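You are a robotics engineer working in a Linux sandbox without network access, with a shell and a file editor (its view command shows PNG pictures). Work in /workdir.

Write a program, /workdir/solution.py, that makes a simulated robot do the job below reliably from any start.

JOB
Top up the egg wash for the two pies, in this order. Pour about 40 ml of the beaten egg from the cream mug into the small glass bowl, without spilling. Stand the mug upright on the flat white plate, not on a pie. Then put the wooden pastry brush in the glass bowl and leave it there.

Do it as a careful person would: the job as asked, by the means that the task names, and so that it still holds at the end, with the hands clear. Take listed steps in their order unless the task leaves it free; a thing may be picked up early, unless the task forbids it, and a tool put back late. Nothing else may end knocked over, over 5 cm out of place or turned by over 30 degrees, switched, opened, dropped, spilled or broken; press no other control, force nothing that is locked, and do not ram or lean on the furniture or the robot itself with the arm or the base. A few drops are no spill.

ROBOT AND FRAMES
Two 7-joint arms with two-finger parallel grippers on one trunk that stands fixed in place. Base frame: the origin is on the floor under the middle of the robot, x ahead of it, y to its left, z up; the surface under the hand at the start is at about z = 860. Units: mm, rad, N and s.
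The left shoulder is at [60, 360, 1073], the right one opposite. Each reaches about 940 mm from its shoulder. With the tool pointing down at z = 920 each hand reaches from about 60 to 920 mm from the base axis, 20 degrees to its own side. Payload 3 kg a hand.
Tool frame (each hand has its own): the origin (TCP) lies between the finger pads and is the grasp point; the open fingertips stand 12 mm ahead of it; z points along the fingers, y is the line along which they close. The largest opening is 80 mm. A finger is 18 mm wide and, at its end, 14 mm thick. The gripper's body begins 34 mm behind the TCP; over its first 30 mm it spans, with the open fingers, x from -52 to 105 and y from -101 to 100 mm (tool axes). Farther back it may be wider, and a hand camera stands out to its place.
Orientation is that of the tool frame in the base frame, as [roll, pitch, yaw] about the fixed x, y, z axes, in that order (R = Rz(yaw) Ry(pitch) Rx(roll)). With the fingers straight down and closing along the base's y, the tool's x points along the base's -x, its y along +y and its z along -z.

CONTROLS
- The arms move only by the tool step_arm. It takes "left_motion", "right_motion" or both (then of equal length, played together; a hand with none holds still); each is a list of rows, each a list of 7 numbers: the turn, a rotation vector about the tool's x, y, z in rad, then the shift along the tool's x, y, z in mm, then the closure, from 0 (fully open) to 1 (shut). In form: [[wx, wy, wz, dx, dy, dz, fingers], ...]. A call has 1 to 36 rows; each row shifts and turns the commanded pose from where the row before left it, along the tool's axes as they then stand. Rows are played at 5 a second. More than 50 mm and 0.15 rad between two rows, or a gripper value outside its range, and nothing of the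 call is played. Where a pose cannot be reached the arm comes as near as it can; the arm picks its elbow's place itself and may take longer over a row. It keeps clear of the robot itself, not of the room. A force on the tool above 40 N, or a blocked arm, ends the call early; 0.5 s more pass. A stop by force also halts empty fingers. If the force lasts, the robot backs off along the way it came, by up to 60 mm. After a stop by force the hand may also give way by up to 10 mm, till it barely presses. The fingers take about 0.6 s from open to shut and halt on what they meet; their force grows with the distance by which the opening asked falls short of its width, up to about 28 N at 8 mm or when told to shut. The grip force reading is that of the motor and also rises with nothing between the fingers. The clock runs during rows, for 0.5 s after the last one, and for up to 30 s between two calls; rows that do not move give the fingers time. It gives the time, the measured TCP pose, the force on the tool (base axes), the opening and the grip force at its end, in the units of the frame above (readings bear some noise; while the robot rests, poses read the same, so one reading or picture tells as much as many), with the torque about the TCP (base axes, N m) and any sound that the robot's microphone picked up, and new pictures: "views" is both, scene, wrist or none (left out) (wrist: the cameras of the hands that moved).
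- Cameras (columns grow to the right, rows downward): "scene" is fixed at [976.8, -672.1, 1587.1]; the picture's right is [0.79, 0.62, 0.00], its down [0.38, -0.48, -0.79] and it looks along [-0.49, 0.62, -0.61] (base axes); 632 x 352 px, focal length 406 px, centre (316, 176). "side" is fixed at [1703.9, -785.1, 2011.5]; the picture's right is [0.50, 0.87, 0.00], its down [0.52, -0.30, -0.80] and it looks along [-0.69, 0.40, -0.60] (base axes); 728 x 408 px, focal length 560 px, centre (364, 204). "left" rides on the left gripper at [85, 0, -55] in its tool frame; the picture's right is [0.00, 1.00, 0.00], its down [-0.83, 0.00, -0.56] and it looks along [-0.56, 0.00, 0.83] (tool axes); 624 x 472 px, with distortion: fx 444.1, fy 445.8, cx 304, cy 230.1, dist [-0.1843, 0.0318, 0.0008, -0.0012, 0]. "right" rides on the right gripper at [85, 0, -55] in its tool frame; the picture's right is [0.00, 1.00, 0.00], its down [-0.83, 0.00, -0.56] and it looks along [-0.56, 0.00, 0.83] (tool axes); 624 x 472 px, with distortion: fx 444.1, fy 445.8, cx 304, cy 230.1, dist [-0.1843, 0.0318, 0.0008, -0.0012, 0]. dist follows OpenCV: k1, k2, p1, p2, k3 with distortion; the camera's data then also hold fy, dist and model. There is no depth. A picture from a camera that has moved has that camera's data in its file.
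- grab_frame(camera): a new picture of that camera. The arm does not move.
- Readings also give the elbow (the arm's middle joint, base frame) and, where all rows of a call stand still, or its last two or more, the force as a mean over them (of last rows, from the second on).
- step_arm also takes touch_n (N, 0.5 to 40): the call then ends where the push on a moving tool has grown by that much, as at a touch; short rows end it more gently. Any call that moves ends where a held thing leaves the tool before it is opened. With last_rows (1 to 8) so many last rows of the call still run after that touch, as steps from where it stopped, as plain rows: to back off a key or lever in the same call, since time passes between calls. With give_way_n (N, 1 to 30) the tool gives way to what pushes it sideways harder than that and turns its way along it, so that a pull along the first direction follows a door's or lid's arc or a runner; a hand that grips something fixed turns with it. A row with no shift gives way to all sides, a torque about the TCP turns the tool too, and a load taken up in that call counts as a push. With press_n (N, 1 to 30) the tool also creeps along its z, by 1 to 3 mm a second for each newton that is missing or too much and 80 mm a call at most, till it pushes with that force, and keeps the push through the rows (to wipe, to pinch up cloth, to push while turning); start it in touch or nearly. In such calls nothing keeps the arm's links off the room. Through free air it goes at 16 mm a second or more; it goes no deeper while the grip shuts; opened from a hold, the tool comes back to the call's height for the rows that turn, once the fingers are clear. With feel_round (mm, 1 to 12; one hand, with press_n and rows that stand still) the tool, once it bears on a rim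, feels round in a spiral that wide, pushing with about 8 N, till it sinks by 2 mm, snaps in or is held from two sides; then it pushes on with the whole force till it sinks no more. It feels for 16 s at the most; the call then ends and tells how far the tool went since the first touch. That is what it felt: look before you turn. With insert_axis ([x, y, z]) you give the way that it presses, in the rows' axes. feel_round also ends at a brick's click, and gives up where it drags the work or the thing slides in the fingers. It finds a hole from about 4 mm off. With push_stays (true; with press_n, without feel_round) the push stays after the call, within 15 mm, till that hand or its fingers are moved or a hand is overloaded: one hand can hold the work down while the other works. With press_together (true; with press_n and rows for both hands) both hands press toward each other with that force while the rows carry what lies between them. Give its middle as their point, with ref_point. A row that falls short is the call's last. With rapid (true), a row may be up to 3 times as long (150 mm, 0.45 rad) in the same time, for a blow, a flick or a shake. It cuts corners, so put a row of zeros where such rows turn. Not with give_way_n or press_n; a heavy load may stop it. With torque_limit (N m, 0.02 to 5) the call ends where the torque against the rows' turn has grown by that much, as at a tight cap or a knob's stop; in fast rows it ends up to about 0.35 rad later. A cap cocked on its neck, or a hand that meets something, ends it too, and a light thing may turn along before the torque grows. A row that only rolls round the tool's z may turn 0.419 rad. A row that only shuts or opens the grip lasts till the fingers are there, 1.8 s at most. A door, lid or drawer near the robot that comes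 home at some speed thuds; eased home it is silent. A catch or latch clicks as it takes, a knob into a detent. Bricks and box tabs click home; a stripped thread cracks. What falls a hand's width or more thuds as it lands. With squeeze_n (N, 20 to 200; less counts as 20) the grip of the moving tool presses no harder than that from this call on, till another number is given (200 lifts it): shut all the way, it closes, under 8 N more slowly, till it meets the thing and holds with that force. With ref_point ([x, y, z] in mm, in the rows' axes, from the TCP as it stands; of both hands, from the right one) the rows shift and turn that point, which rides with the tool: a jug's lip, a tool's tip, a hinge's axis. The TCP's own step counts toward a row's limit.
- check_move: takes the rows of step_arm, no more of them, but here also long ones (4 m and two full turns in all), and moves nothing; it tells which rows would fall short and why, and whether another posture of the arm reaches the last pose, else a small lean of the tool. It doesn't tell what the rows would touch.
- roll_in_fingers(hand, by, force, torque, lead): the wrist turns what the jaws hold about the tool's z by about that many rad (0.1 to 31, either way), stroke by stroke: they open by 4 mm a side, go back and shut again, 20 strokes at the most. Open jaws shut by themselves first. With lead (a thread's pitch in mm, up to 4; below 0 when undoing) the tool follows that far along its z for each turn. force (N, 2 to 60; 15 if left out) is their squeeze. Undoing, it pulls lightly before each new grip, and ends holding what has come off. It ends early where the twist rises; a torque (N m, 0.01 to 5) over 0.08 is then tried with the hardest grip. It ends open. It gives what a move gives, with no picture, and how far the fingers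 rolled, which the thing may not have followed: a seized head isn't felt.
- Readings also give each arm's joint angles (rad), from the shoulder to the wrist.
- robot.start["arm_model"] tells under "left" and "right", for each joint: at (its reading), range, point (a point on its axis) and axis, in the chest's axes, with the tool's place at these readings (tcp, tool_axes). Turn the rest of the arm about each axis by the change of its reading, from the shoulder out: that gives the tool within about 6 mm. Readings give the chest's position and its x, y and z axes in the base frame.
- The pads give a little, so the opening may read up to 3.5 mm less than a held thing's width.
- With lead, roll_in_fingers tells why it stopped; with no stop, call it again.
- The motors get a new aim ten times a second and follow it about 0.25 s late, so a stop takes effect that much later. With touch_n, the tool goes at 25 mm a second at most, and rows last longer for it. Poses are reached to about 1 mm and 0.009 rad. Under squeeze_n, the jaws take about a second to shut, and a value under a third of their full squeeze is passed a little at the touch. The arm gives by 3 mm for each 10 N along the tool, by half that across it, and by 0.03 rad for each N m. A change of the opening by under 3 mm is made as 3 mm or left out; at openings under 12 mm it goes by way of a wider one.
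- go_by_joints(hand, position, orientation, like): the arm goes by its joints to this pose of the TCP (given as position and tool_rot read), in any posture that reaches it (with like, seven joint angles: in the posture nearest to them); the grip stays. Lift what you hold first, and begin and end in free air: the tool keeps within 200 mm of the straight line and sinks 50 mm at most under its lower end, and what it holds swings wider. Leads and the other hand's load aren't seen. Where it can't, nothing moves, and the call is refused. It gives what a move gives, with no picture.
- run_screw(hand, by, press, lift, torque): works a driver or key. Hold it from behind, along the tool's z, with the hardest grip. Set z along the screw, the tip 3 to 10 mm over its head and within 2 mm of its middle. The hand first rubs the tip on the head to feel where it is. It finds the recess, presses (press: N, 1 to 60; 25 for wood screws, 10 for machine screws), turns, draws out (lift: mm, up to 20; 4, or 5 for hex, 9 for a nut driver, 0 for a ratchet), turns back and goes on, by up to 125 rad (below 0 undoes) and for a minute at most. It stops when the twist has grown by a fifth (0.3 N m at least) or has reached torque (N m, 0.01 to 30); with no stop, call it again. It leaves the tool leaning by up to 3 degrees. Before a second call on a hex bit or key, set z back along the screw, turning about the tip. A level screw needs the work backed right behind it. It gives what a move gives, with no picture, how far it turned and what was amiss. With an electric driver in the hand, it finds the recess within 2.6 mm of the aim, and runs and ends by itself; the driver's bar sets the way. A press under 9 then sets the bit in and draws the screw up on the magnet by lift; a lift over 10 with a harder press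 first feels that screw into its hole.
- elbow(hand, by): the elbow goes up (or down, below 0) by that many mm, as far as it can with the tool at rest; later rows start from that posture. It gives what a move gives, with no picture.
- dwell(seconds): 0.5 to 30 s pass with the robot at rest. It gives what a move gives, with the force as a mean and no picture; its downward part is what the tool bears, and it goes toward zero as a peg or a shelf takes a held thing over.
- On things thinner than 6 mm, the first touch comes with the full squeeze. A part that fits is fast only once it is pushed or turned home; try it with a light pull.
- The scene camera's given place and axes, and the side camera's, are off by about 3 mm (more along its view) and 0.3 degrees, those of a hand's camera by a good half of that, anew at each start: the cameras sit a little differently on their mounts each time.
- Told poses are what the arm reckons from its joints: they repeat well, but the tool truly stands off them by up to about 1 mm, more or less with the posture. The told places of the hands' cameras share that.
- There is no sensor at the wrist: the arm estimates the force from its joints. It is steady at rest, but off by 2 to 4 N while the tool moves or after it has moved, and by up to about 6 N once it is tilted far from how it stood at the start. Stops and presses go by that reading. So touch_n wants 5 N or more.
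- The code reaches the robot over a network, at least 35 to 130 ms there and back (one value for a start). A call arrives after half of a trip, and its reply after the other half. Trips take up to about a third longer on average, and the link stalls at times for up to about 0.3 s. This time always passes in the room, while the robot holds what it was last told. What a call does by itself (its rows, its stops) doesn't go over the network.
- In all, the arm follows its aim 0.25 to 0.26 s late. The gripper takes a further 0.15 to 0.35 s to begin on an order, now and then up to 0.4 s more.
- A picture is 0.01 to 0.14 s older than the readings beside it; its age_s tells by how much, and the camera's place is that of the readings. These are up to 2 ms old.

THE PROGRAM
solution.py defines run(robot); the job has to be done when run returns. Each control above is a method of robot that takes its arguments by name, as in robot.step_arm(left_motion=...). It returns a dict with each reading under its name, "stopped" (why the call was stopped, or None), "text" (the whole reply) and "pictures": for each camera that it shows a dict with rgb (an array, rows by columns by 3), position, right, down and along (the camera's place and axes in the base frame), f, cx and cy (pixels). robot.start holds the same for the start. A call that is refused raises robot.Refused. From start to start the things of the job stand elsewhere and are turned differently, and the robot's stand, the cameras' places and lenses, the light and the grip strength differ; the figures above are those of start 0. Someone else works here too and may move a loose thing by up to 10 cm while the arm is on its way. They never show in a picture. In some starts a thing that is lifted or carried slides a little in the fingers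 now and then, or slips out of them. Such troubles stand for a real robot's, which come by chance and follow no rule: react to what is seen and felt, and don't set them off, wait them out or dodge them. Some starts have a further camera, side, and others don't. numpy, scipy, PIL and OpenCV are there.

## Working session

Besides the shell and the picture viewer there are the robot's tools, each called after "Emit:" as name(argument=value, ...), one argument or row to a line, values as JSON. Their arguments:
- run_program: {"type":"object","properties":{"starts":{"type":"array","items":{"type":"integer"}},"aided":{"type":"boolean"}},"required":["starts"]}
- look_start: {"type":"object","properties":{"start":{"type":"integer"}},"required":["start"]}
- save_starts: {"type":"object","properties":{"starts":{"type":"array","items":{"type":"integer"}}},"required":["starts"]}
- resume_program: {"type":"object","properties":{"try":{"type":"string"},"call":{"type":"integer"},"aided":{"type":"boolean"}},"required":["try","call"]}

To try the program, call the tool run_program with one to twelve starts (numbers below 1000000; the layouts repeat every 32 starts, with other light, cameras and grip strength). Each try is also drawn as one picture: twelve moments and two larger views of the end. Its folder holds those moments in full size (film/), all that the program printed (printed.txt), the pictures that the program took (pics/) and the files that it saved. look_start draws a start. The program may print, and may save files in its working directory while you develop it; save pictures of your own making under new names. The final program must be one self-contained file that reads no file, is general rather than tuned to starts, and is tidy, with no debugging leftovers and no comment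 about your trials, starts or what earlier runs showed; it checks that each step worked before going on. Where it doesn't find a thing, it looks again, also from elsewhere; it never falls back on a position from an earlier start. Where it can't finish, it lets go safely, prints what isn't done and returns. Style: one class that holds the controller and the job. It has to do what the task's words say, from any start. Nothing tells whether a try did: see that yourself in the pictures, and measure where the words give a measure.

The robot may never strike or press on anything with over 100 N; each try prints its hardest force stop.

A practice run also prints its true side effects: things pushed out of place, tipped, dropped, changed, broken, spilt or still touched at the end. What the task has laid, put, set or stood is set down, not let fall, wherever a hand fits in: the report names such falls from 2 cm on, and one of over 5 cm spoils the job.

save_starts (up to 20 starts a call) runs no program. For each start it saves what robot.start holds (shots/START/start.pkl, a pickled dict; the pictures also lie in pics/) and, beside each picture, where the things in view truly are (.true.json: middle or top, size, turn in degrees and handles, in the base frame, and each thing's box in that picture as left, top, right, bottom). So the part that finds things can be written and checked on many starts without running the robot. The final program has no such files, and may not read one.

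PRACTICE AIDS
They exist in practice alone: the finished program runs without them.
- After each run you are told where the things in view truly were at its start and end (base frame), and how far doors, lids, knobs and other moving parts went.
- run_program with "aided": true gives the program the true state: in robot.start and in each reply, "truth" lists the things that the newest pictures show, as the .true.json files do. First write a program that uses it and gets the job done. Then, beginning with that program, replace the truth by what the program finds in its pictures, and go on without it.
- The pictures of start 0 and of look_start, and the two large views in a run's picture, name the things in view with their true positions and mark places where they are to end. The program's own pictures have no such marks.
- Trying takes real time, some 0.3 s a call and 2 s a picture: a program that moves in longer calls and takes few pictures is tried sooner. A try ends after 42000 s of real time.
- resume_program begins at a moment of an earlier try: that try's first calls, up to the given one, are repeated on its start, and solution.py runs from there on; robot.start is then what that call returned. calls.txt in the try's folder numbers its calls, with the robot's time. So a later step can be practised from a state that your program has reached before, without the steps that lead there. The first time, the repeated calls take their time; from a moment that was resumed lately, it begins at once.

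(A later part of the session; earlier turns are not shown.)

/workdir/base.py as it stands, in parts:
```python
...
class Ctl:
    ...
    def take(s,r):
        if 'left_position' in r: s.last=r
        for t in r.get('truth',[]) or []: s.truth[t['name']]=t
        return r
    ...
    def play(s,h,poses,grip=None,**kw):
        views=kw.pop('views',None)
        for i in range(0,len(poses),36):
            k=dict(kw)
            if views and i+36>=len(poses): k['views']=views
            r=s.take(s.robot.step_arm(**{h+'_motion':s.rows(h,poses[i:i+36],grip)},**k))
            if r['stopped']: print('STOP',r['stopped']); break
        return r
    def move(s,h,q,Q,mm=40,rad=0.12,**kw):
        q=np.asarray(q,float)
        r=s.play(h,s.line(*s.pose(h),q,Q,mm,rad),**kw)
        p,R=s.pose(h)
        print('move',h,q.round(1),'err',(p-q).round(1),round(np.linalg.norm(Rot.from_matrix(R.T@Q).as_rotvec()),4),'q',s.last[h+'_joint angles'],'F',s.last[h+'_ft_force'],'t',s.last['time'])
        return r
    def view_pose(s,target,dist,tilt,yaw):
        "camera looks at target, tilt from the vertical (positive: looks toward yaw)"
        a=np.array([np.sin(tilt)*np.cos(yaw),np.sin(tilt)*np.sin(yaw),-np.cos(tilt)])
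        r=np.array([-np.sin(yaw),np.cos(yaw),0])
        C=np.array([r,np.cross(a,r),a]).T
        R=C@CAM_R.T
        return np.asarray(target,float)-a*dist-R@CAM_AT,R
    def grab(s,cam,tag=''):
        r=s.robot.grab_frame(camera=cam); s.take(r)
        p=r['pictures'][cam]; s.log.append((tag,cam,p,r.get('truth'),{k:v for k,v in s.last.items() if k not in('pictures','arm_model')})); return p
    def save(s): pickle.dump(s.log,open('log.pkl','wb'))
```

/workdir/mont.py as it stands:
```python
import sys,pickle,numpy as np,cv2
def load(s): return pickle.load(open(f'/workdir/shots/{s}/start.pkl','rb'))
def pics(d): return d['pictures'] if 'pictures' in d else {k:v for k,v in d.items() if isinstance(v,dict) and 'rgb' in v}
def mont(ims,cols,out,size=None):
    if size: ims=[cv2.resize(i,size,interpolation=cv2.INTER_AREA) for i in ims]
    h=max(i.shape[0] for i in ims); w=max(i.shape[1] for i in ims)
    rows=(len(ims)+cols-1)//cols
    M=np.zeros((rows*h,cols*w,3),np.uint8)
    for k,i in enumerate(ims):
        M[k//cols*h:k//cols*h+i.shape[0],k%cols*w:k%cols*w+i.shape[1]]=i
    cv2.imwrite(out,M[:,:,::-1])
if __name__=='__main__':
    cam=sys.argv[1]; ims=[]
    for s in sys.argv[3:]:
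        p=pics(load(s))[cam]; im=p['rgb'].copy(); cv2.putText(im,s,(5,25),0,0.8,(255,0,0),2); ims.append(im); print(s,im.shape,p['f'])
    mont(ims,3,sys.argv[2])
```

View /workdir/v/a.png

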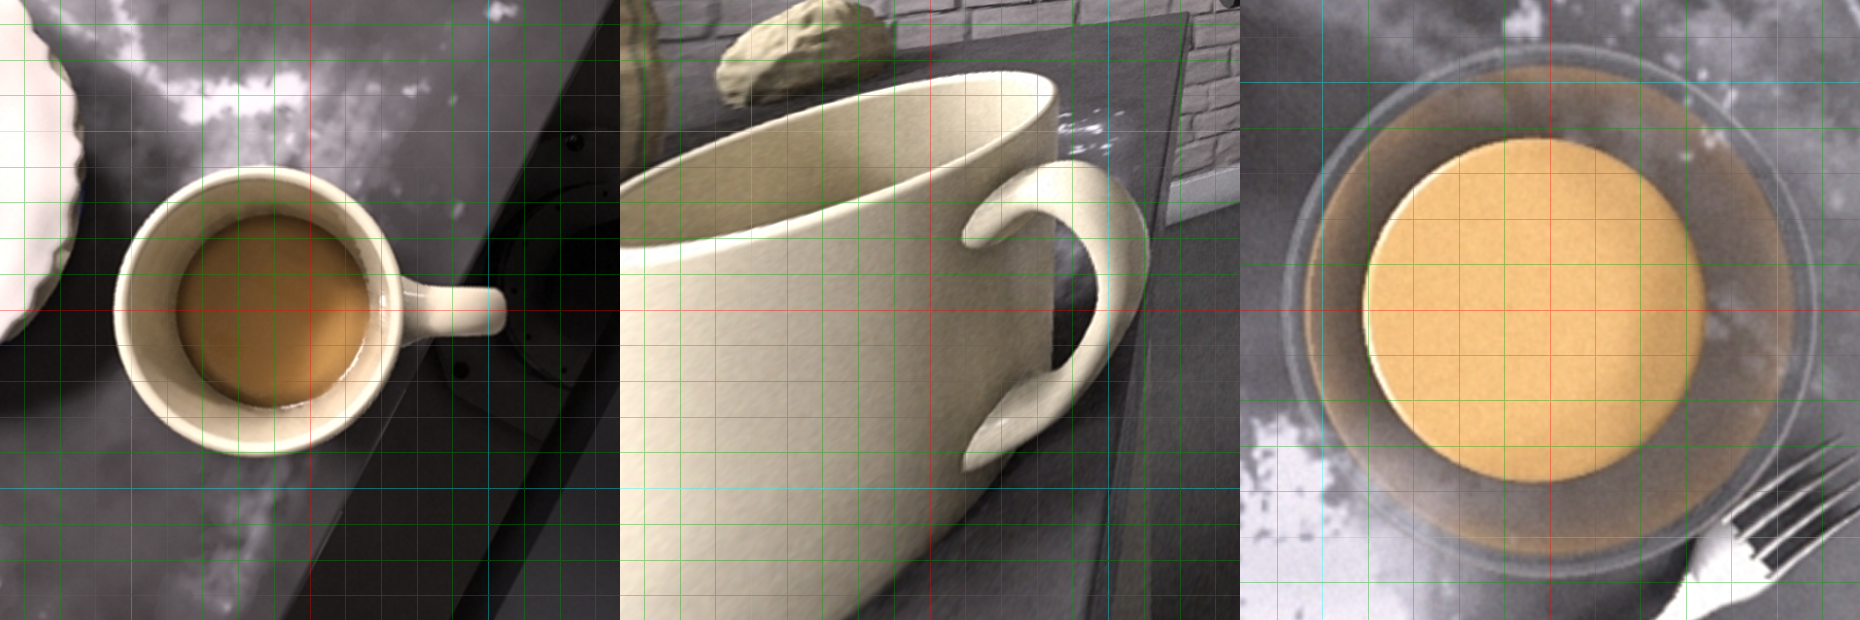

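View /workdir/v/b.png

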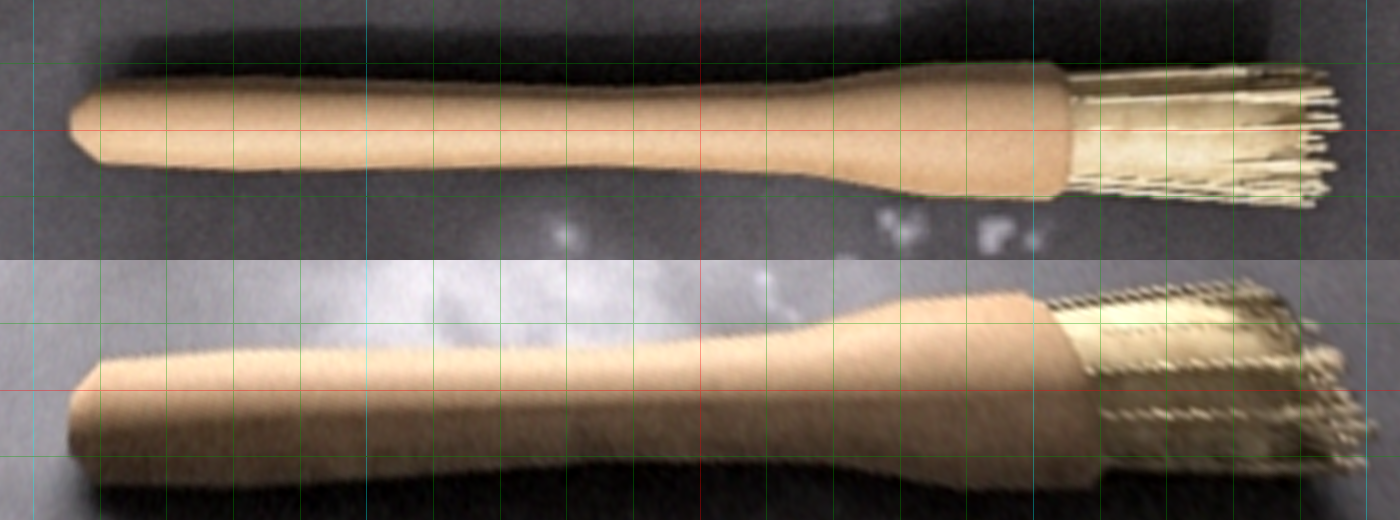

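```bash
cd /workdir; cat > kin.py <<'E'
import numpy as np
from scipy.spatial.transform import Rotation as Rot
def rot(v):
    v=np.asarray(v,float); a=np.sqrt(v@v)
    if a<1e-12: return np.eye(3)
    x,y,z=v/a; K=np.array([[0,-z,y],[z,0,-x],[-y,x,0]])
    return np.eye(3)+np.sin(a)*K+(1-np.cos(a))*K@K
def logr(R): return Rot.from_matrix(R).as_rotvec()
class Arm:
    def __init__(s,start,h):
        m=start['arm_model'][h]; c=np.array(start['chest position'])
        s.at=np.array(m['at']); s.lo,s.hi=np.array(m['range']).T
        s.P=np.array(m['point'])+c; s.A=np.array(m['axis']); s.A/=np.linalg.norm(s.A,axis=1)[:,None]
        s.tcp=np.array(m['tcp'])+c; s.R=np.array(m['tool_axes']).T
    def fk(s,q):
        R=np.eye(3); t=np.zeros(3); P=[];A=[]
        for p,a,d in zip(s.P,s.A,q-s.at):
            P.append(R@p+t); A.append(R@a); R=R@rot(a*d); t=P[-1]-R@p
        return R@s.tcp+t,R@s.R,np.array(P),np.array(A)
    def ik(s,p,R,q,n=40,rest=None):
        q=np.array(q,float)
        for i in range(n):
            t,Q,P,A=s.fk(q); e=np.r_[(p-t)/300,logr(R@Q.T)]
            if np.abs(e).max()<1e-3 and i>2: return q,True
            J=np.c_[np.cross(A,t-P)/300,A].T
            Ji=J.T@np.linalg.inv(J@J.T+1e-3*np.eye(6))
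            g=-(np.exp(-(s.hi-q)/.2)-np.exp(-(q-s.lo)/.2))*.3
            if rest is not None: g+=.1*(rest-q)
            d=Ji@e+((g-Ji@(J@g)) if i<n-10 else 0)
            q=np.clip(q+d*min(1,.3/np.abs(d).max()),s.lo+.03,s.hi-.03)
        return q,np.abs(e).max()<3e-3
def grasp(rim,psi,theta,side,up,depth=10):
    f=np.array([np.cos(psi),np.sin(psi),0]); l=np.array([-f[1],f[0],0]); Z=np.array([0,0,1.])
    z=f*np.sin(theta)-Z*np.cos(theta); y=-l if up else l
    return np.asarray(rim)+side*38.5*l-depth*Z, np.array([np.cross(y,z),y,z]).T
E
cat > k1.py <<'E'
from kin import *; from mont import *
d=load(0); A=Arm(d,'right')
def follow(q,p,R,n=14):
    t,Q,_,_=A.fk(q); w=logr(Q.T@R); m=9
    for k in range(1,n+1):
        q,ok=A.ik(t+(p-t)*k/n,Q@rot(w*k/n),q,15)
    q,ok=A.ik(p,R,q); return q,ok
th=np.radians(35)
for rim in ([260,-215,955],[378,-361,955],[380,-165,955],[310,-305,955]):
  for up in (0,1):
    for side in (1,-1):
        out=''
        for psi in range(-180,180,20):
            p,R=grasp(rim,np.radians(psi),th,side,up); best=-1
            for q7 in (-3,-1.5,0,1.5):
                q0=A.at.copy(); q0[6]=q7; q,ok=A.ik(p,R,q0,60)
                if ok:
                    m=np.minimum(q-A.lo,A.hi-q).min()
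                    if m>best: best=m; bq=q
            out+=' %4d:'%psi+('%.1f/%4.1f'%(best,bq[6]) if best>0 else '   --   ')
        print(rim,up,side,out)
E
time python3 k1.py
```

```text
[260, -215, 955] 0 1  -180:0.2/-3.0 -160:0.3/-3.1 -140:0.3/-3.2 -120:0.2/-3.4 -100:0.2/ 1.9  -80:0.2/ 1.6  -60:0.1/ 1.4  -40:   --     -20:   --       0:   --      20:   --      40:   --      60:   --      80:   --     100:   --     120:   --     140:   --     160:0.1/-2.8
[260, -215, 955] 0 -1  -180:0.3/-2.8 -160:0.3/-3.0 -140:0.3/-3.2 -120:0.2/-3.3 -100:0.2/-3.5  -80:0.1/ 1.7  -60:0.0/-3.4  -40:   --     -20:   --       0:   --      20:   --      40:   --      60:   --      80:   --     100:   --     120:0.1/-2.3  140:0.2/-2.5  160:0.2/-2.7
[260, -215, 955] 1 1  -180:0.2/ 0.1 -160:0.3/-0.2 -140:0.3/-0.4 -120:0.3/-0.3 -100:0.3/-0.5  -80:0.2/-0.6  -60:0.1/-0.9  -40:   --     -20:   --       0:   --      20:   --      40:   --      60:   --      80:   --     100:   --     120:   --     140:0.0/ 0.4  160:0.1/ 0.3
[260, -215, 955] 1 -1  -180:0.3/ 0.2 -160:0.3/-0.1 -140:0.3/-0.4 -120:0.3/-0.6 -100:0.2/-0.9  -80:0.1/-1.1  -60:   --     -40:   --     -20:   --       0:   --      20:   --      40:   --      60:   --      80:   --     100:   --     120:0.1/ 0.7  140:0.2/ 0.6  160:0.3/ 0.4
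[378, -361, 955] 0 1  -180:0.5/-3.2 -160:0.3/-3.4 -140:0.1/ 1.9 -120:0.2/ 1.9 -100:0.1/ 1.9  -80:0.2/ 1.5  -60:0.1/ 1.9  -40:0.0/ 0.3  -20:   --       0:0.1/-3.5   20:   --      40:   --      60:   --      80:0.0/-2.3  100:0.1/-2.4  120:0.3/-2.6  140:0.4/-2.8  160:0.5/-3.0
[378, -361, 955] 0 -1  -180:0.5/-3.0 -160:0.4/-3.2 -140:0.2/-3.4 -120:0.2/ 1.9 -100:0.1/ 2.0  -80:   --     -60:   --     -40:   --     -20:0.2/-3.4    0:0.0/-1.8   20:   --      40:0.0/-1.9   60:0.1/-2.0   80:0.2/-2.2  100:0.4/-2.4  120:0.4/-2.6  140:0.5/-2.7  160:0.5/-2.9
[378, -361, 955] 1 1  -180:0.5/-0.0 -160:0.5/-0.2 -140:0.5/-0.4 -120:0.4/-0.6 -100:0.4/-0.7  -80:0.2/-0.9  -60:0.1/-1.1  -40:0.0/-1.3  -20:   --       0:0.0/ 1.7   20:   --      40:   --      60:   --      80:0.0/ 0.9  100:0.2/ 0.7  120:0.3/ 0.5  140:0.4/ 0.3  160:0.5/ 0.1
[378, -361, 955] 1 -1  -180:0.5/ 0.1 -160:0.5/-0.1 -140:0.4/-0.3 -120:0.3/-0.5 -100:0.2/-0.7  -80:0.0/-0.8  -60:   --     -40:   --     -20:0.1/ 1.7    0:0.0/ 1.4   20:   --      40:0.0/ 1.3   60:0.1/ 1.1   80:0.2/ 0.9  100:0.4/ 0.7  120:0.4/ 0.6  140:0.5/ 0.4  160:0.5/ 0.2
[380, -165, 955] 0 1  -180:0.6/-2.9 -160:0.6/-3.1 -140:0.4/-3.3 -120:0.2/-3.5 -100:   --     -80:0.3/ 1.8  -60:0.4/ 1.5  -40:0.3/ 1.2  -20:0.2/ 1.8    0:0.1/ 1.4   20:0.1/-0.6   40:0.2/-1.7   60:0.1/-1.8   80:0.1/-1.9  100:0.1/-2.1  120:0.2/-2.4  140:0.4/-2.5  160:0.5/-2.7
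[380, -165, 955] 0 -1  -180:0.7/-2.8 -160:0.7/-3.0 -140:0.5/-3.2 -120:0.3/-3.4 -100:0.2/ 1.9  -80:0.4/ 1.7  -60:0.2/ 1.4  -40:0.1/ 1.1  -20:0.0/ 0.4    0:0.0/-0.3   20:0.2/-1.6   40:0.2/-1.8   60:0.2/-1.9   80:0.3/-2.0  100:0.4/-2.2  120:0.5/-2.3  140:0.6/-2.5  160:0.7/-2.6
[380, -165, 955] 1 1  -180:0.6/ 0.2 -160:0.7/ 0.1 -140:0.7/-0.1 -120:0.7/-0.3 -100:0.7/-0.5  -80:0.6/-0.7  -60:0.5/-0.9  -40:0.4/-1.0  -20:0.2/-1.2    0:0.2/-1.3   20:0.3/ 1.8   40:0.2/ 1.3   60:0.1/ 1.4   80:0.1/ 1.2  100:0.1/ 0.9  120:0.2/ 0.7  140:0.4/ 0.6  160:0.5/ 0.4
[380, -165, 955] 1 -1  -180:0.7/ 0.4 -160:0.7/ 0.2 -140:0.7/ 0.0 -120:0.6/-0.2 -100:0.5/-0.4  -80:0.4/-0.6  -60:0.2/-0.9  -40:0.1/-1.1  -20:0.0/-1.3    0:0.1/-1.4   20:0.2/ 1.5   40:0.2/ 1.2   60:0.2/ 1.3   80:0.3/ 1.1  100:0.4/ 1.0  120:0.5/ 0.8  140:0.6/ 0.7  160:0.7/ 0.5
[310, -305, 955] 0 1  -180:0.3/-3.0 -160:0.3/-3.2 -140:0.2/-3.4 -120:0.2/ 1.9 -100:0.2/ 1.9  -80:0.1/ 1.5  -60:   --     -40:   --     -20:   --       0:   --      20:   --      40:   --      60:   --      80:   --     100:   --     120:0.0/-2.5  140:0.1/-2.7  160:0.2/-2.9
[310, -305, 955] 0 -1  -180:0.3/-3.0 -160:0.3/-3.2 -140:0.3/-3.3 -120:0.2/-3.5 -100:0.1/ 1.9  -80:0.0/-3.4  -60:   --     -40:   --     -20:   --       0:   --      20:   --      40:   --      60:   --      80:   --     100:0.1/-2.3  120:0.2/-2.5  140:0.3/-2.7  160:0.3/-2.8
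[310, -305, 955] 1 1  -180:0.3/-0.0 -160:0.3/-0.1 -140:0.3/-0.3 -120:0.3/-0.4 -100:0.2/-0.6  -80:0.1/-0.8  -60:0.0/-1.0  -40:   --     -20:   --       0:   --      20:   --      40:   --      60:   --      80:   --     100:   --     120:0.0/ 0.5  140:0.2/ 0.3  160:0.2/ 0.1
[310, -305, 955] 1 -1  -180:0.3/ 0.1 -160:0.3/-0.2 -140:0.3/-0.5 -120:0.2/-0.3 -100:0.1/-0.5  -80:   --     -60:   --     -40:   --     -20:   --       0:   --      20:   --      40:   --      60:   --      80:   --     100:0.1/ 0.8  120:0.2/ 0.6  140:0.3/ 0.4  160:0.3/ 0.3
real	0m9.001s
user	0m9.024s
sys	0m0.084s
```

```bash
cd /workdir; cat > e2.py <<'E'
Z=np.array([0,0,1.])
def mugframe(psi,tilt=0):
    return rot(Z*psi)@rot([0,tilt,0])
def run(robot):
    c=Ctl(robot); T=c.truth
    a=np.radians(T['mug']['yaw']); rim=np.array(T['mug']['centre'])-14.5*np.array([np.cos(a),np.sin(a),0]); rim[2]=955
    bowl=np.array(T['glass bowl']['centre'])
    th=np.radians(35); side=1; psi=np.radians(240)
    z=np.array([np.sin(th),0,-np.cos(th)]); y=np.array([0,-1.,0]); G=np.array([np.cross(y,z),y,z]).T; g=np.array([0,side*38.5,-10])
    def tool(rim,psi,tilt=0):
        M=mugframe(psi,tilt); return rim+M@g,M@G
    c.move('left',*c.view_pose(rim,330,0.9,-1.5))
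    c.move('right',*tool(rim+Z*70,psi),grip=0.62); c.grab('right')
    c.move('right',*tool(rim,psi),touch_n=8); c.grab('right'); c.grab('left')
    r=c.take(robot.step_arm(right_motion=[[0,0,0,0,0,0,1]]*3)); c.grip['right']=1; print(r['text'])
    c.grab('right'); c.grab('left')
    r=c.move('right',*tool(rim+Z*25,psi),mm=8); print(r['text'])
    c.grab('right'); c.grab('left'); print(c.truth['mug'])
    c.take(robot.dwell(seconds=10)); c.grab('right'); c.grab('left'); print(c.truth['mug'])
    c.save()
E
cat base.py e2.py > solution.py
cat > show.py <<'E'
import sys,pickle,glob
from mont import *
run=sorted(glob.glob('runs/'+sys.argv[1]+'*'))[-1]
L=pickle.load(open(run+'/log.pkl','rb'))
idx=[int(a) for a in sys.argv[2:]] or range(len(L))
ims=[]
for i in idx:
    im=L[i][2]['rgb'].copy(); cv2.putText(im,f'{i} {L[i][0]}',(5,20),0,0.6,(255,0,0),2); ims.append(im)
mont(ims,3 if len(ims)<=9 else 4,'v/a.png',None if len(ims)<=9 else (468,354)); print(run,len(L))
E
```

```text
(no output)
```

Emit:
run_program(
  starts=[2],
  aided=true,
)

```text
start 2: the program ran to its end; ended at 26 s after 15 calls; force stops 0; side effects: mug is still touched; picture: runs/004_start2/film.png
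truly, at the start (base frame, mm): mug middle [328.0, -209.0, 907.0], turned 152.0 degrees; glass bowl middle [421.0, 167.0, 887.0], turned 90.0 degrees; side plate middle [867.0, -157.0, 870.0], turned 179.0 degrees; pastry brush middle [321.0, 51.0, 869.0], turned -87.0 degrees; rolling pin middle [609.0, 280.0, 881.0], turned -15.0 degrees; fork middle [441.0, 259.0, 866.0], turned -38.0 degrees; meat pie middle [497.0, -242.0, 881.0], turned 90.0 degrees; flour bag middle [577.0, -471.0, 946.0], turned 134.0 degrees; frying pan middle [671.0, 595.0, 903.0], turned 70.0 degrees; meat pie middle [498.0, -22.0, 881.0], turned 90.0 degrees
truly, at the end (base frame, mm): mug middle [328.0, -210.0, 929.0], turned 152.0 degrees; glass bowl middle [421.0, 167.0, 887.0], turned 90.0 degrees; side plate middle [867.0, -157.0, 870.0], turned 179.0 degrees; pastry brush middle [321.0, 51.0, 869.0], turned -87.0 degrees; meat pie middle [497.0, -242.0, 881.0], turned 90.0 degrees; meat pie middle [498.0, -22.0, 881.0], turned 90.0 degrees; flour bag middle [577.0, -471.0, 946.0], turned 134.0 degrees; dough ball middle [538.0, -583.0, 884.0]; fork middle [441.0, 259.0, 866.0], turned -38.0 degrees; pastry trimmings middle [662.0, -556.0, 876.0]
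32.9] err [-0.3 -0.6  0. ] 0.0073 q [0.625, -0.347, 0.304, 2.337, 0.333, 0.906, -0.756] F [0.6, -0.4, 0.5] t 3.2
move right [ 374.1 -235.1 1015. ] err [-0.3  0.3 -0.9] 0.0033 q [1.588, -0.422, -0.986, 2.433, -0.517, 1.599, -0.136] F [0.2, 0.6, 0.6] t 7.8
move right [ 374.1 -235.1  945. ] err [ 0.2 -0.3  0.8] 0.0039 q [1.847, -0.387, -1.299, 2.498, -0.583, 1.431, -0.077] F [-0.7, 0.6, 1.1] t 11.6
time: 13.6
left_position: [329.7, -55.8, 1132.9]
left_tool_rot: [3.138, 0.302, 1.639]
left_ft_force: [0.4, 0.1, 0.1]
left_mean force: [0.33, 0.11, 0.17]
left_moment: [-0.01, 0.22, -0.22]
left_finger_gap: 80.0
left_grasp_force: 0.1
left_joint angles: [0.625, -0.347, 0.302, 2.337, 0.337, 0.904, -0.756]
left_elbow: [17.8, 360.2, 1397.0]
right_position: [374.3, -235.3, 946.1]
right_tool_rot: [3.133, -0.612, -2.092]
right_ft_force: [-0.5, 1.1, 1.7]
right_mean force: [-0.71, 0.81, 1.49]
right_moment: [0.02, 0.07, 0.27]
right_finger_gap: 6.5
right_grasp_force: 36.8
right_joint angles: [1.852, -0.387, -1.306, 2.494, -0.574, 1.435, -0.086]
right_elbow: [163.9, -432.9, 1373.9]
right joints allow a turn about the tool's z of: [0.175, -4.189]
chest position: [0.0, -0.0, 1072.9]
chest axes: [[1.0, 0.0, 0.0], [0.0, 1.0, 0.0], [0.0, 0.0, 1.0]]
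move right [ 374.1 -235.1  970. ] err [-0.  -0.2 -0.7] 0.0073 q [1.831, -0.496, -1.25, 2.471, -0.625, 1.545, -0.026] F [-0.9, 0.7, -3.1] t 15.2
time: 15.2
left_position: [329.8, -55.6, 1132.9]
left_tool_rot: [3.138, 0.303, 1.639]
left_ft_force: [0.3, 0.0, 0.3]
left_moment: [-0.26, 0.25, -0.33]
left_finger_gap: 80.0
left_grasp_force: 0.1
left_joint angles: [0.625, -0.349, 0.302, 2.337, 0.337, 0.904, -0.756]
left_elbow: [17.8, 360.2, 1397.0]
right_position: [374.1, -235.3, 969.3]
right_tool_rot: [-3.133, -0.612, -2.101]
right_ft_force: [-0.9, 0.7, -3.1]
right_moment: [-0.16, -0.39, 0.03]
right_finger_gap: 6.5
right_grasp_force: 36.7
right_joint angles: [1.831, -0.496, -1.25, 2.471, -0.625, 1.545, -0.026]
right_elbow: [168.1, -463.0, 1363.1]
right joints allow a turn about the tool's z of: [0.0, -4.189]
chest position: [0.0, 0.1, 1072.9]
chest axes: [[1.0, 0.0, 0.0], [0.0, 1.0, -0.0001], [0.0, 0.0001, 1.0]]
{'name': 'mug', 'centre': [328.0, -210.0, 929.0], 'size': [116.0, 78.0, 95.0], 'yaw': 152.0, 'tilt': 2, 'foot_top_z': [880.0, 979.0], 'handles': [[280.0, -185.0, 936.0]]}
{'name': 'mug', 'centre': [328.0, -210.0, 929.0], 'size': [116.0, 78.0, 95.0], 'yaw': 152.0, 'tilt': 2, 'foot_top_z': [880.0, 979.0], 'handles': [[280.0, -185.0, 935.0]]}
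```

```bash
cd /workdir; python3 show.py 004
```

```text
runs/004_start2 9
```

View /workdir/v/a.png

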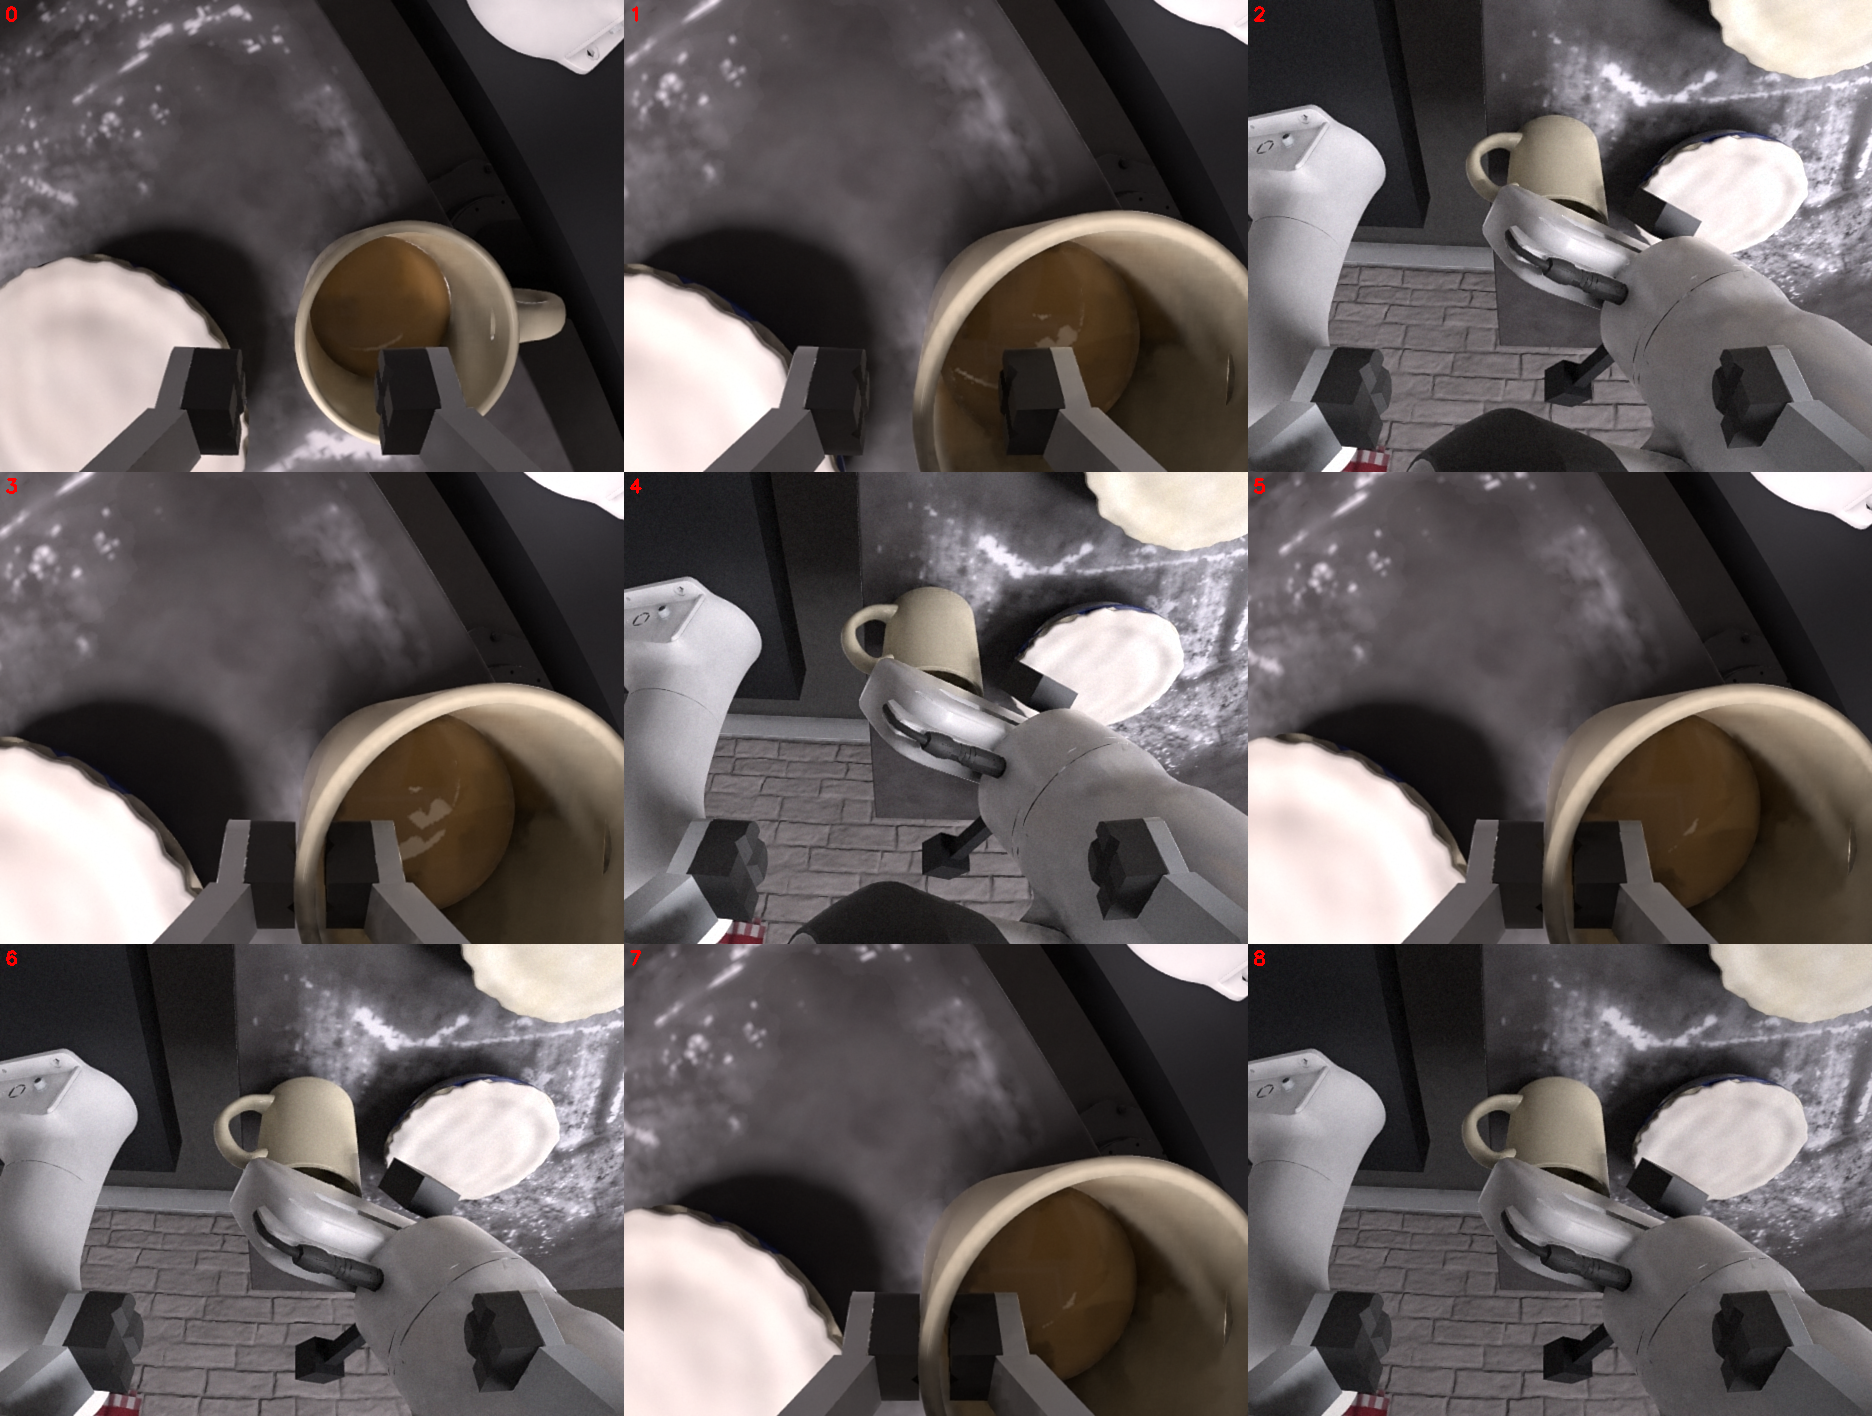

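```bash
cd /workdir; cat > e3.py <<'E'
Z=np.array([0,0,1.])
def mugframe(psi,tilt=0):
    return rot(Z*psi)@rot([0,tilt,0])
def run(robot):
    c=Ctl(robot); T=c.truth
    a=np.radians(T['mug']['yaw']); rim=np.array(T['mug']['centre'])-14.5*np.array([np.cos(a),np.sin(a),0]); rim[2]=955
    bowl=np.array(T['glass bowl']['centre'])
    th=np.radians(35); side=1; psi=np.radians(240)
    z=np.array([np.sin(th),0,-np.cos(th)]); y=np.array([0,-1.,0]); G=np.array([np.cross(y,z),y,z]).T; g=np.array([0,side*38.5,-10])
    def tool(rim,psi,tilt=0):
        M=mugframe(psi,tilt); return rim+M@g,M@G
    c.move('left',*c.view_pose(bowl,260,0.0,-0.5)); c.grab('left','bowl0')
    c.move('left',*c.view_pose(bowl,300,0.95,-1.5)); c.grab('left','bowl0s')
    c.move('right',*c.view_pose(rim,200,0.0,0.4)); c.grab('right','mug0')
    c.move('right',*tool(rim+Z*70,psi),grip=0.62); c.grab('right')
    c.move('right',*tool(rim,psi),touch_n=8)
    r=c.take(robot.step_arm(right_motion=[[0,0,0,0,0,0,1]]*3)); c.grip['right']=1
    c.move('right',*tool(rim+Z*80,psi),mm=10); c.grab('right','lifted')
    pp=np.radians(360); f=np.array([np.cos(pp),np.sin(pp),0])
    def pour(t):
        lip=bowl-f*15; lip[2]=915+14+min(95*np.cos(t),45/np.tan(max(t,.01)))+max(0,t-1.0)*25
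        return tool(lip-mugframe(pp,t)@[40,0,0],pp,t)
    c.move('right',*pour(0),mm=20,rad=0.08); c.grab('right','over'); print(c.truth['mug'])
    t0=0
    for t in (30,45,50,54,56,58,60,62,64,66):
        c.play('right',[pour(np.radians(x)) for x in np.linspace(t0,t,int(np.ceil((t-t0)/3))+1)[1:]]); t0=t
        c.grab('left',f'{t} now')
        r=c.take(robot.dwell(seconds=3)); c.grab('right',str(t)); c.grab('left',str(t)); print(t,c.truth['mug'],r['right_ft_force'],r['right_joint angles'],r['text'][-200:])
    c.play('right',[pour(np.radians(x)) for x in np.linspace(t0,0,20)[1:]]); c.take(robot.dwell(seconds=2))
    c.grab('right','back'); c.grab('left','back')
    c.move('right',*tool(rim+Z*80,psi),mm=20,rad=0.08); c.grab('right','back2')
    c.move('right',*tool(rim-Z*5,psi),touch_n=5)
    r=c.take(robot.step_arm(right_motion=[[0,0,0,0,0,0,.62]]*3)); c.grip['right']=.62
    c.move('right',*tool(rim+Z*70,psi))
    c.move('right',*c.view_pose(rim,200,0.0,0.4)); c.grab('right','mug1')
    c.grab('left','bowl1s'); c.move('left',*c.view_pose(bowl,260,0.0,-0.5)); c.grab('left','bowl1')
    c.save()
E
cat base.py e3.py > solution.py
```

```text
(no output)
```

Emit:
run_program(
  starts=[2],
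  aided=true,
)

```text
start 2: the program crashed; ended at 30 s after 20 calls; force stops 0; side effects: mug is still touched; picture: runs/005_start2/film.png
truly, at the start (base frame, mm): mug middle [328.0, -209.0, 907.0], turned 152.0 degrees; glass bowl middle [421.0, 167.0, 887.0], turned 90.0 degrees; side plate middle [867.0, -157.0, 870.0], turned 179.0 degrees; pastry brush middle [321.0, 51.0, 869.0], turned -87.0 degrees; rolling pin middle [609.0, 280.0, 881.0], turned -15.0 degrees; fork middle [441.0, 259.0, 866.0], turned -38.0 degrees; meat pie middle [497.0, -242.0, 881.0], turned 90.0 degrees; flour bag middle [577.0, -471.0, 946.0], turned 134.0 degrees; frying pan middle [671.0, 595.0, 903.0], turned 70.0 degrees; meat pie middle [498.0, -22.0, 881.0], turned 90.0 degrees
truly, at the end (base frame, mm): mug middle [355.0, 152.0, 983.0], turned -88.0 degrees; glass bowl middle [421.0, 167.0, 887.0], turned 90.0 degrees; side plate middle [867.0, -157.0, 870.0], turned 179.0 degrees; pastry brush middle [321.0, 51.0, 869.0], turned -87.0 degrees; fork middle [441.0, 259.0, 866.0], turned -38.0 degrees; rolling pin middle [609.0, 280.0, 881.0], turned -15.0 degrees; meat pie middle [498.0, -22.0, 881.0], turned 90.0 degrees; frying pan middle [671.0, 595.0, 903.0], turned 70.0 degrees
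-0.6 -0.1  0.2] 0.0034 q [0.246, 0.103, 0.257, 1.953, -0.021, 1.686, 0.012] F [1.2, 0.0, 1.5] t 2.0
move left [ 410.7  311.9 1039.2] err [-0.  -0.8  0.1] 0.0066 q [0.269, -0.611, -0.274, 2.754, 0.241, 0.953, -1.593] F [0.2, 0.4, 1.2] t 5.2
move right [ 377.  -200.5 1061.7] err [-0.6  0.4 -0.6] 0.0014 q [0.257, -0.188, 0.185, 2.269, 0.051, 1.655, 0.016] F [0.0, 0.6, 0.9] t 7.6
move right [ 374.1 -235.1 1015. ] err [0.4 0.2 0.2] 0.0032 q [0.321, -0.234, 0.215, 2.456, -0.246, 1.461, -0.436] F [-1.0, 0.2, 1.7] t 9.6
move right [ 374.1 -235.1  945. ] err [-0.4 -0.1  0.3] 0.0031 q [0.312, -0.11, 0.218, 2.529, -0.278, 1.278, -0.365] F [-1.0, 0.7, 1.1] t 13.2
move right [ 374.1 -235.1 1025. ] err [-1.6  0.7  0. ] 0.0128 q [0.323, -0.258, 0.22, 2.452, -0.248, 1.48, -0.433] F [-0.2, 0.3, -3.4] t 17.3
move right [ 366.   205.5 1014. ] err [-0.2 -1.   1.2] 0.0171 q [0.663, 0.297, 0.56, 1.953, -0.96, 0.918, -1.342] F [-0.2, -4.1, -2.2] t 23.5
{'name': 'mug', 'centre': [367.0, 153.0, 975.0], 'size': [116.0, 78.0, 95.0], 'yaw': -88.0, 'tilt': 3, 'foot_top_z': [925.0, 1025.0], 'handles': [[369.0, 99.0, 981.0]]}
30 {'name': 'mug', 'centre': [355.0, 152.0, 983.0], 'size': [116.0, 78.0, 95.0], 'yaw': -88.0, 'tilt': 17, 'foot_top_z': [924.0, 1042.0], 'handles': [[360.0, 99.0, 989.0]]} [-3.3, -5.9, -5.3] [0.552, 0.33, 0.642, 1.874, -0.604, 0.956, -1.66] joint angles: [0.552, 0.33, 0.642, 1.874, -0.604, 0.956, -1.66]
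right_elbow: [174.1, -232.0, 1350.9]
chest position: [0.0, -0.0, 1072.9]
chest axes: [[1.0, 0.0, 0.0], [0.0, 1.0, 0.0], [0.0, 0.0, 1.0]]
Traceback (most recent call last):
  File "solution.py", line 81, in run
    c.play('right',[pour(np.radians(x)) for x in np.linspace(t0,t,int(np.ceil((t-t0)/3))+1)[1:]]); t0=t
    ~~~~~~^^^^^^^^^^^^^^^^^^^^^^^^^^^^^^^^^^^^^^^^^^^^^^^^^^^^^^^^^^^^^^^^^^^^^^^^^^^^^^^^^^^^^^^
  File "solution.py", line 36, in play
    r=s.take(s.robot.step_arm(**{h+'_motion':s.rows(h,poses[i:i+36],grip)},**k))
             ~~~~~~~~~~~~~~~~^^^^^^^^^^^^^^^^^^^^^^^^^^^^^^^^^^^^^^^^^^^^^^^^^^
Refused: row 1 steps farther than a row can; nothing moved
```

View /workdir/runs/005_start2/film.png

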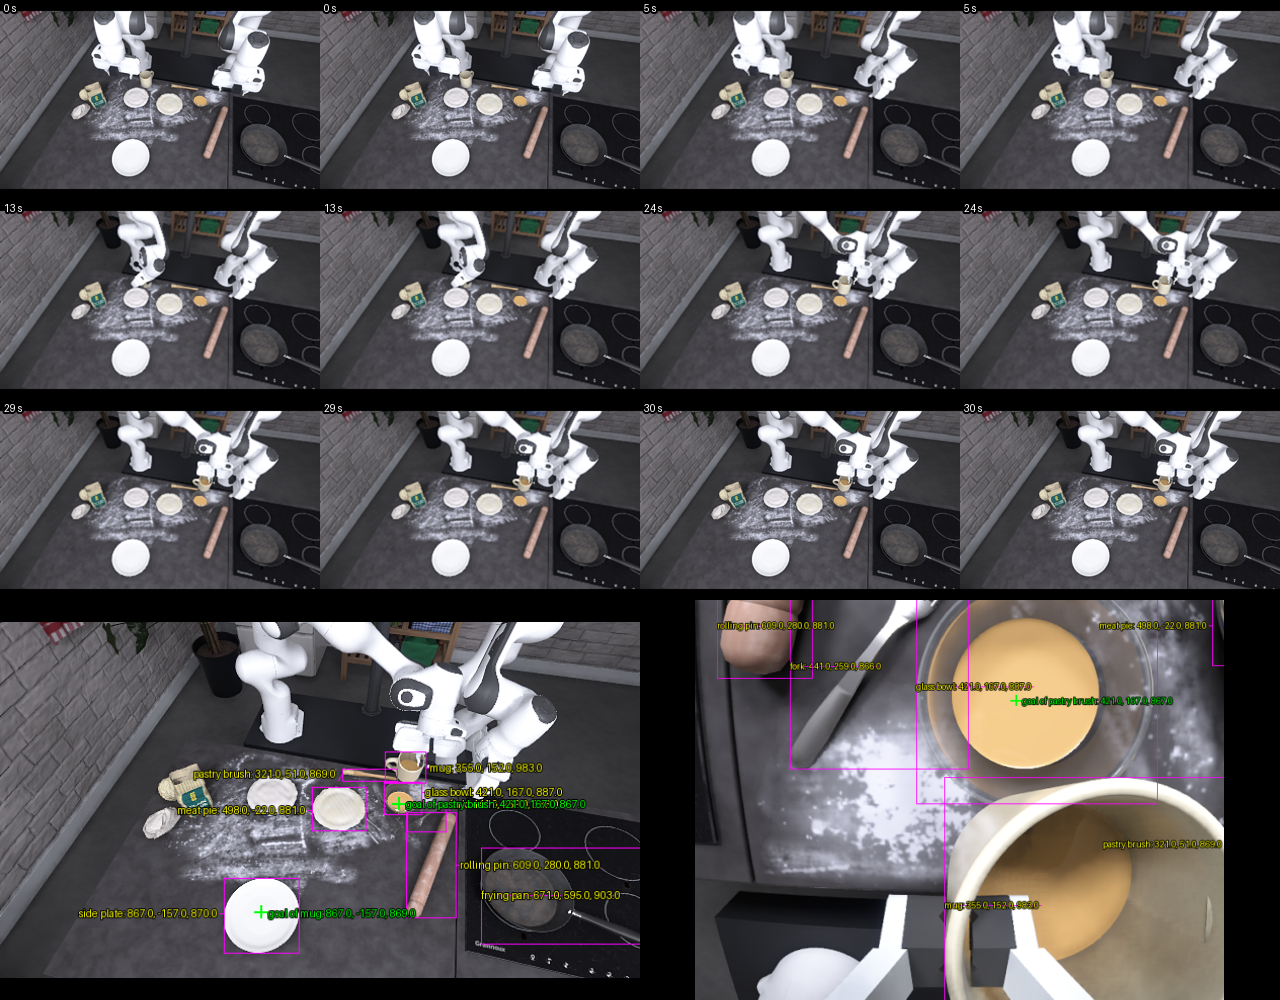

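```bash
cd /workdir; ls runs/005_start2/film; cat runs/005_start2/calls.txt | tail -8
```

```text
00_0s.png
01_0s.png
02_5s.png
03_5s.png
04_13s.png
05_13s.png
06_24s.png
07_24s.png
08_29s.png
09_29s.png
10_30s.png
11_30s.png
12 17.4 s grab_frame
13 23.5 s step_arm
14 23.6 s grab_frame
15 25.7 s step_arm
16 25.8 s grab_frame
17 29.4 s dwell
18 29.6 s grab_frame
19 29.7 s grab_frame
```

```bash
cd /workdir; sed -i 's/c.view_pose(bowl,300,0.95,-1.5)/c.view_pose(bowl,430,1.05,-1.6)/; s/for t in (30,45,50,54,56,58,60,62,64,66)/for t in (15,45,50,54,57,60,62,64,66,68)/' e3.py; sed -i "s/        c.grab('left',f'{t} now')/        if t>50: c.grab('left',f'{t} now')/; s/,r\['text'\]\[-200:\]//" e3.py; cat base.py e3.py > solution.py
```

```text
(no output)
```

Emit:
run_program(
  starts=[2],
  aided=true,
)

```text
start 2: the program ran to its end; ended at 101 s after 75 calls; force stops 0; side effects: none; picture: runs/006_start2/film.png
truly, at the start (base frame, mm): mug middle [328.0, -209.0, 907.0], turned 152.0 degrees; glass bowl middle [421.0, 167.0, 887.0], turned 90.0 degrees; side plate middle [867.0, -157.0, 870.0], turned 179.0 degrees; pastry brush middle [321.0, 51.0, 869.0], turned -87.0 degrees; rolling pin middle [609.0, 280.0, 881.0], turned -15.0 degrees; fork middle [441.0, 259.0, 866.0], turned -38.0 degrees; meat pie middle [497.0, -242.0, 881.0], turned 90.0 degrees; flour bag middle [577.0, -471.0, 946.0], turned 134.0 degrees; frying pan middle [671.0, 595.0, 903.0], turned 70.0 degrees; meat pie middle [498.0, -22.0, 881.0], turned 90.0 degrees
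truly, at the end (base frame, mm): mug middle [329.0, -211.0, 907.0], turned 154.0 degrees; glass bowl middle [421.0, 167.0, 887.0], turned 90.0 degrees; side plate middle [867.0, -157.0, 870.0], turned 179.0 degrees; pastry brush middle [321.0, 51.0, 869.0], turned -87.0 degrees; fork middle [441.0, 259.0, 866.0], turned -38.0 degrees; meat pie middle [497.0, -242.0, 881.0], turned 90.0 degrees; meat pie middle [498.0, -22.0, 881.0], turned 90.0 degrees; rolling pin middle [609.0, 280.0, 881.0], turned -15.0 degrees; flour bag middle [577.0, -471.0, 946.0], turned 134.0 degrees
, 95.0], 'yaw': -89.0, 'tilt': 54, 'foot_top_z': [901.0, 1027.0], 'handles': [[353.0, 100.0, 966.0]]} [-0.4, 0.1, -3.1] [0.384, 0.618, 0.759, 1.587, -0.129, 1.251, -2.019]
57 {'name': 'mug', 'centre': [345.0, 153.0, 964.0], 'size': [116.0, 78.0, 95.0], 'yaw': -90.0, 'tilt': 57, 'foot_top_z': [902.0, 1026.0], 'handles': [[352.0, 99.0, 965.0]]} [-0.1, 1.2, -2.6] [0.374, 0.644, 0.766, 1.562, -0.098, 1.281, -2.03]
60 {'name': 'mug', 'centre': [346.0, 152.0, 965.0], 'size': [116.0, 78.0, 95.0], 'yaw': -90.0, 'tilt': 60, 'foot_top_z': [904.0, 1026.0], 'handles': [[353.0, 99.0, 966.0]]} [-0.7, 0.2, -2.5] [0.363, 0.675, 0.773, 1.527, -0.07, 1.319, -2.049]
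62 {'name': 'mug', 'centre': [346.0, 153.0, 965.0], 'size': [116.0, 78.0, 95.0], 'yaw': -90.0, 'tilt': 61, 'foot_top_z': [905.0, 1026.0], 'handles': [[353.0, 99.0, 966.0]]} [-0.9, 0.9, -2.7] [0.365, 0.696, 0.775, 1.501, -0.059, 1.346, -2.054]
64 {'name': 'mug', 'centre': [347.0, 152.0, 967.0], 'size': [116.0, 78.0, 95.0], 'yaw': -90.0, 'tilt': 64, 'foot_top_z': [908.0, 1027.0], 'handles': [[354.0, 99.0, 968.0]]} [-0.6, 0.3, -3.4] [0.363, 0.719, 0.777, 1.471, -0.044, 1.381, -2.061]
66 {'name': 'mug', 'centre': [348.0, 153.0, 967.0], 'size': [116.0, 78.0, 95.0], 'yaw': -90.0, 'tilt': 65, 'foot_top_z': [908.0, 1026.0], 'handles': [[355.0, 99.0, 967.0]]} [-0.7, 0.7, -2.6] [0.358, 0.738, 0.782, 1.452, -0.028, 1.398, -2.072]
68 {'name': 'mug', 'centre': [348.0, 153.0, 969.0], 'size': [116.0, 78.0, 95.0], 'yaw': -90.0, 'tilt': 67, 'foot_top_z': [911.0, 1027.0], 'handles': [[355.0, 99.0, 968.0]]} [0.0, 0.1, -3.6] [0.358, 0.763, 0.784, 1.421, -0.014, 1.433, -2.075]
move right [ 374.1 -235.1 1025. ] err [-1.1 -0.6  0.6] 0.0059 q [0.314, -0.255, 0.22, 2.447, -0.239, 1.487, -0.445] F [-0.5, 0.6, -2.3] t 88.9
STOP stopped in row 3 (right hand): the force on the tool changed by as much as was asked; the commanded pose now lies on the row's line, as far along as the tool got
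move right [ 374.1 -235.1  940. ] err [0.9 0.7 5.6] 0.0059 q [0.305, -0.11, 0.227, 2.525, -0.283, 1.276, -0.368] F [-1.5, 0.9, -2.7] t 93.2
move right [ 374.1 -235.1 1015. ] err [-0.2 -0.3  0.3] 0.0041 q [0.312, -0.243, 0.222, 2.463, -0.243, 1.454, -0.436] F [-0.2, 1.4, 0.2] t 95.9
move right [ 377.  -200.5 1061.7] err [ 0.4  0.2 -0.2] 0.0059 q [0.244, -0.182, 0.197, 2.262, 0.047, 1.66, 0.019] F [-1.4, 0.3, 1.0] t 97.7
move left [ 455.5  148.2 1053.7] err [-0.6 -0.6 -0.3] 0.0061 q [0.234, 0.106, 0.271, 1.95, -0.024, 1.691, 0.019] F [0.2, -1.1, 0.5] t 101.2
```

```bash
cd /workdir; python3 show.py 006 2 6 8 10 13 16 19 22 25 28 31 33 35 36 38 30
```

```text
runs/006_start2 39
```

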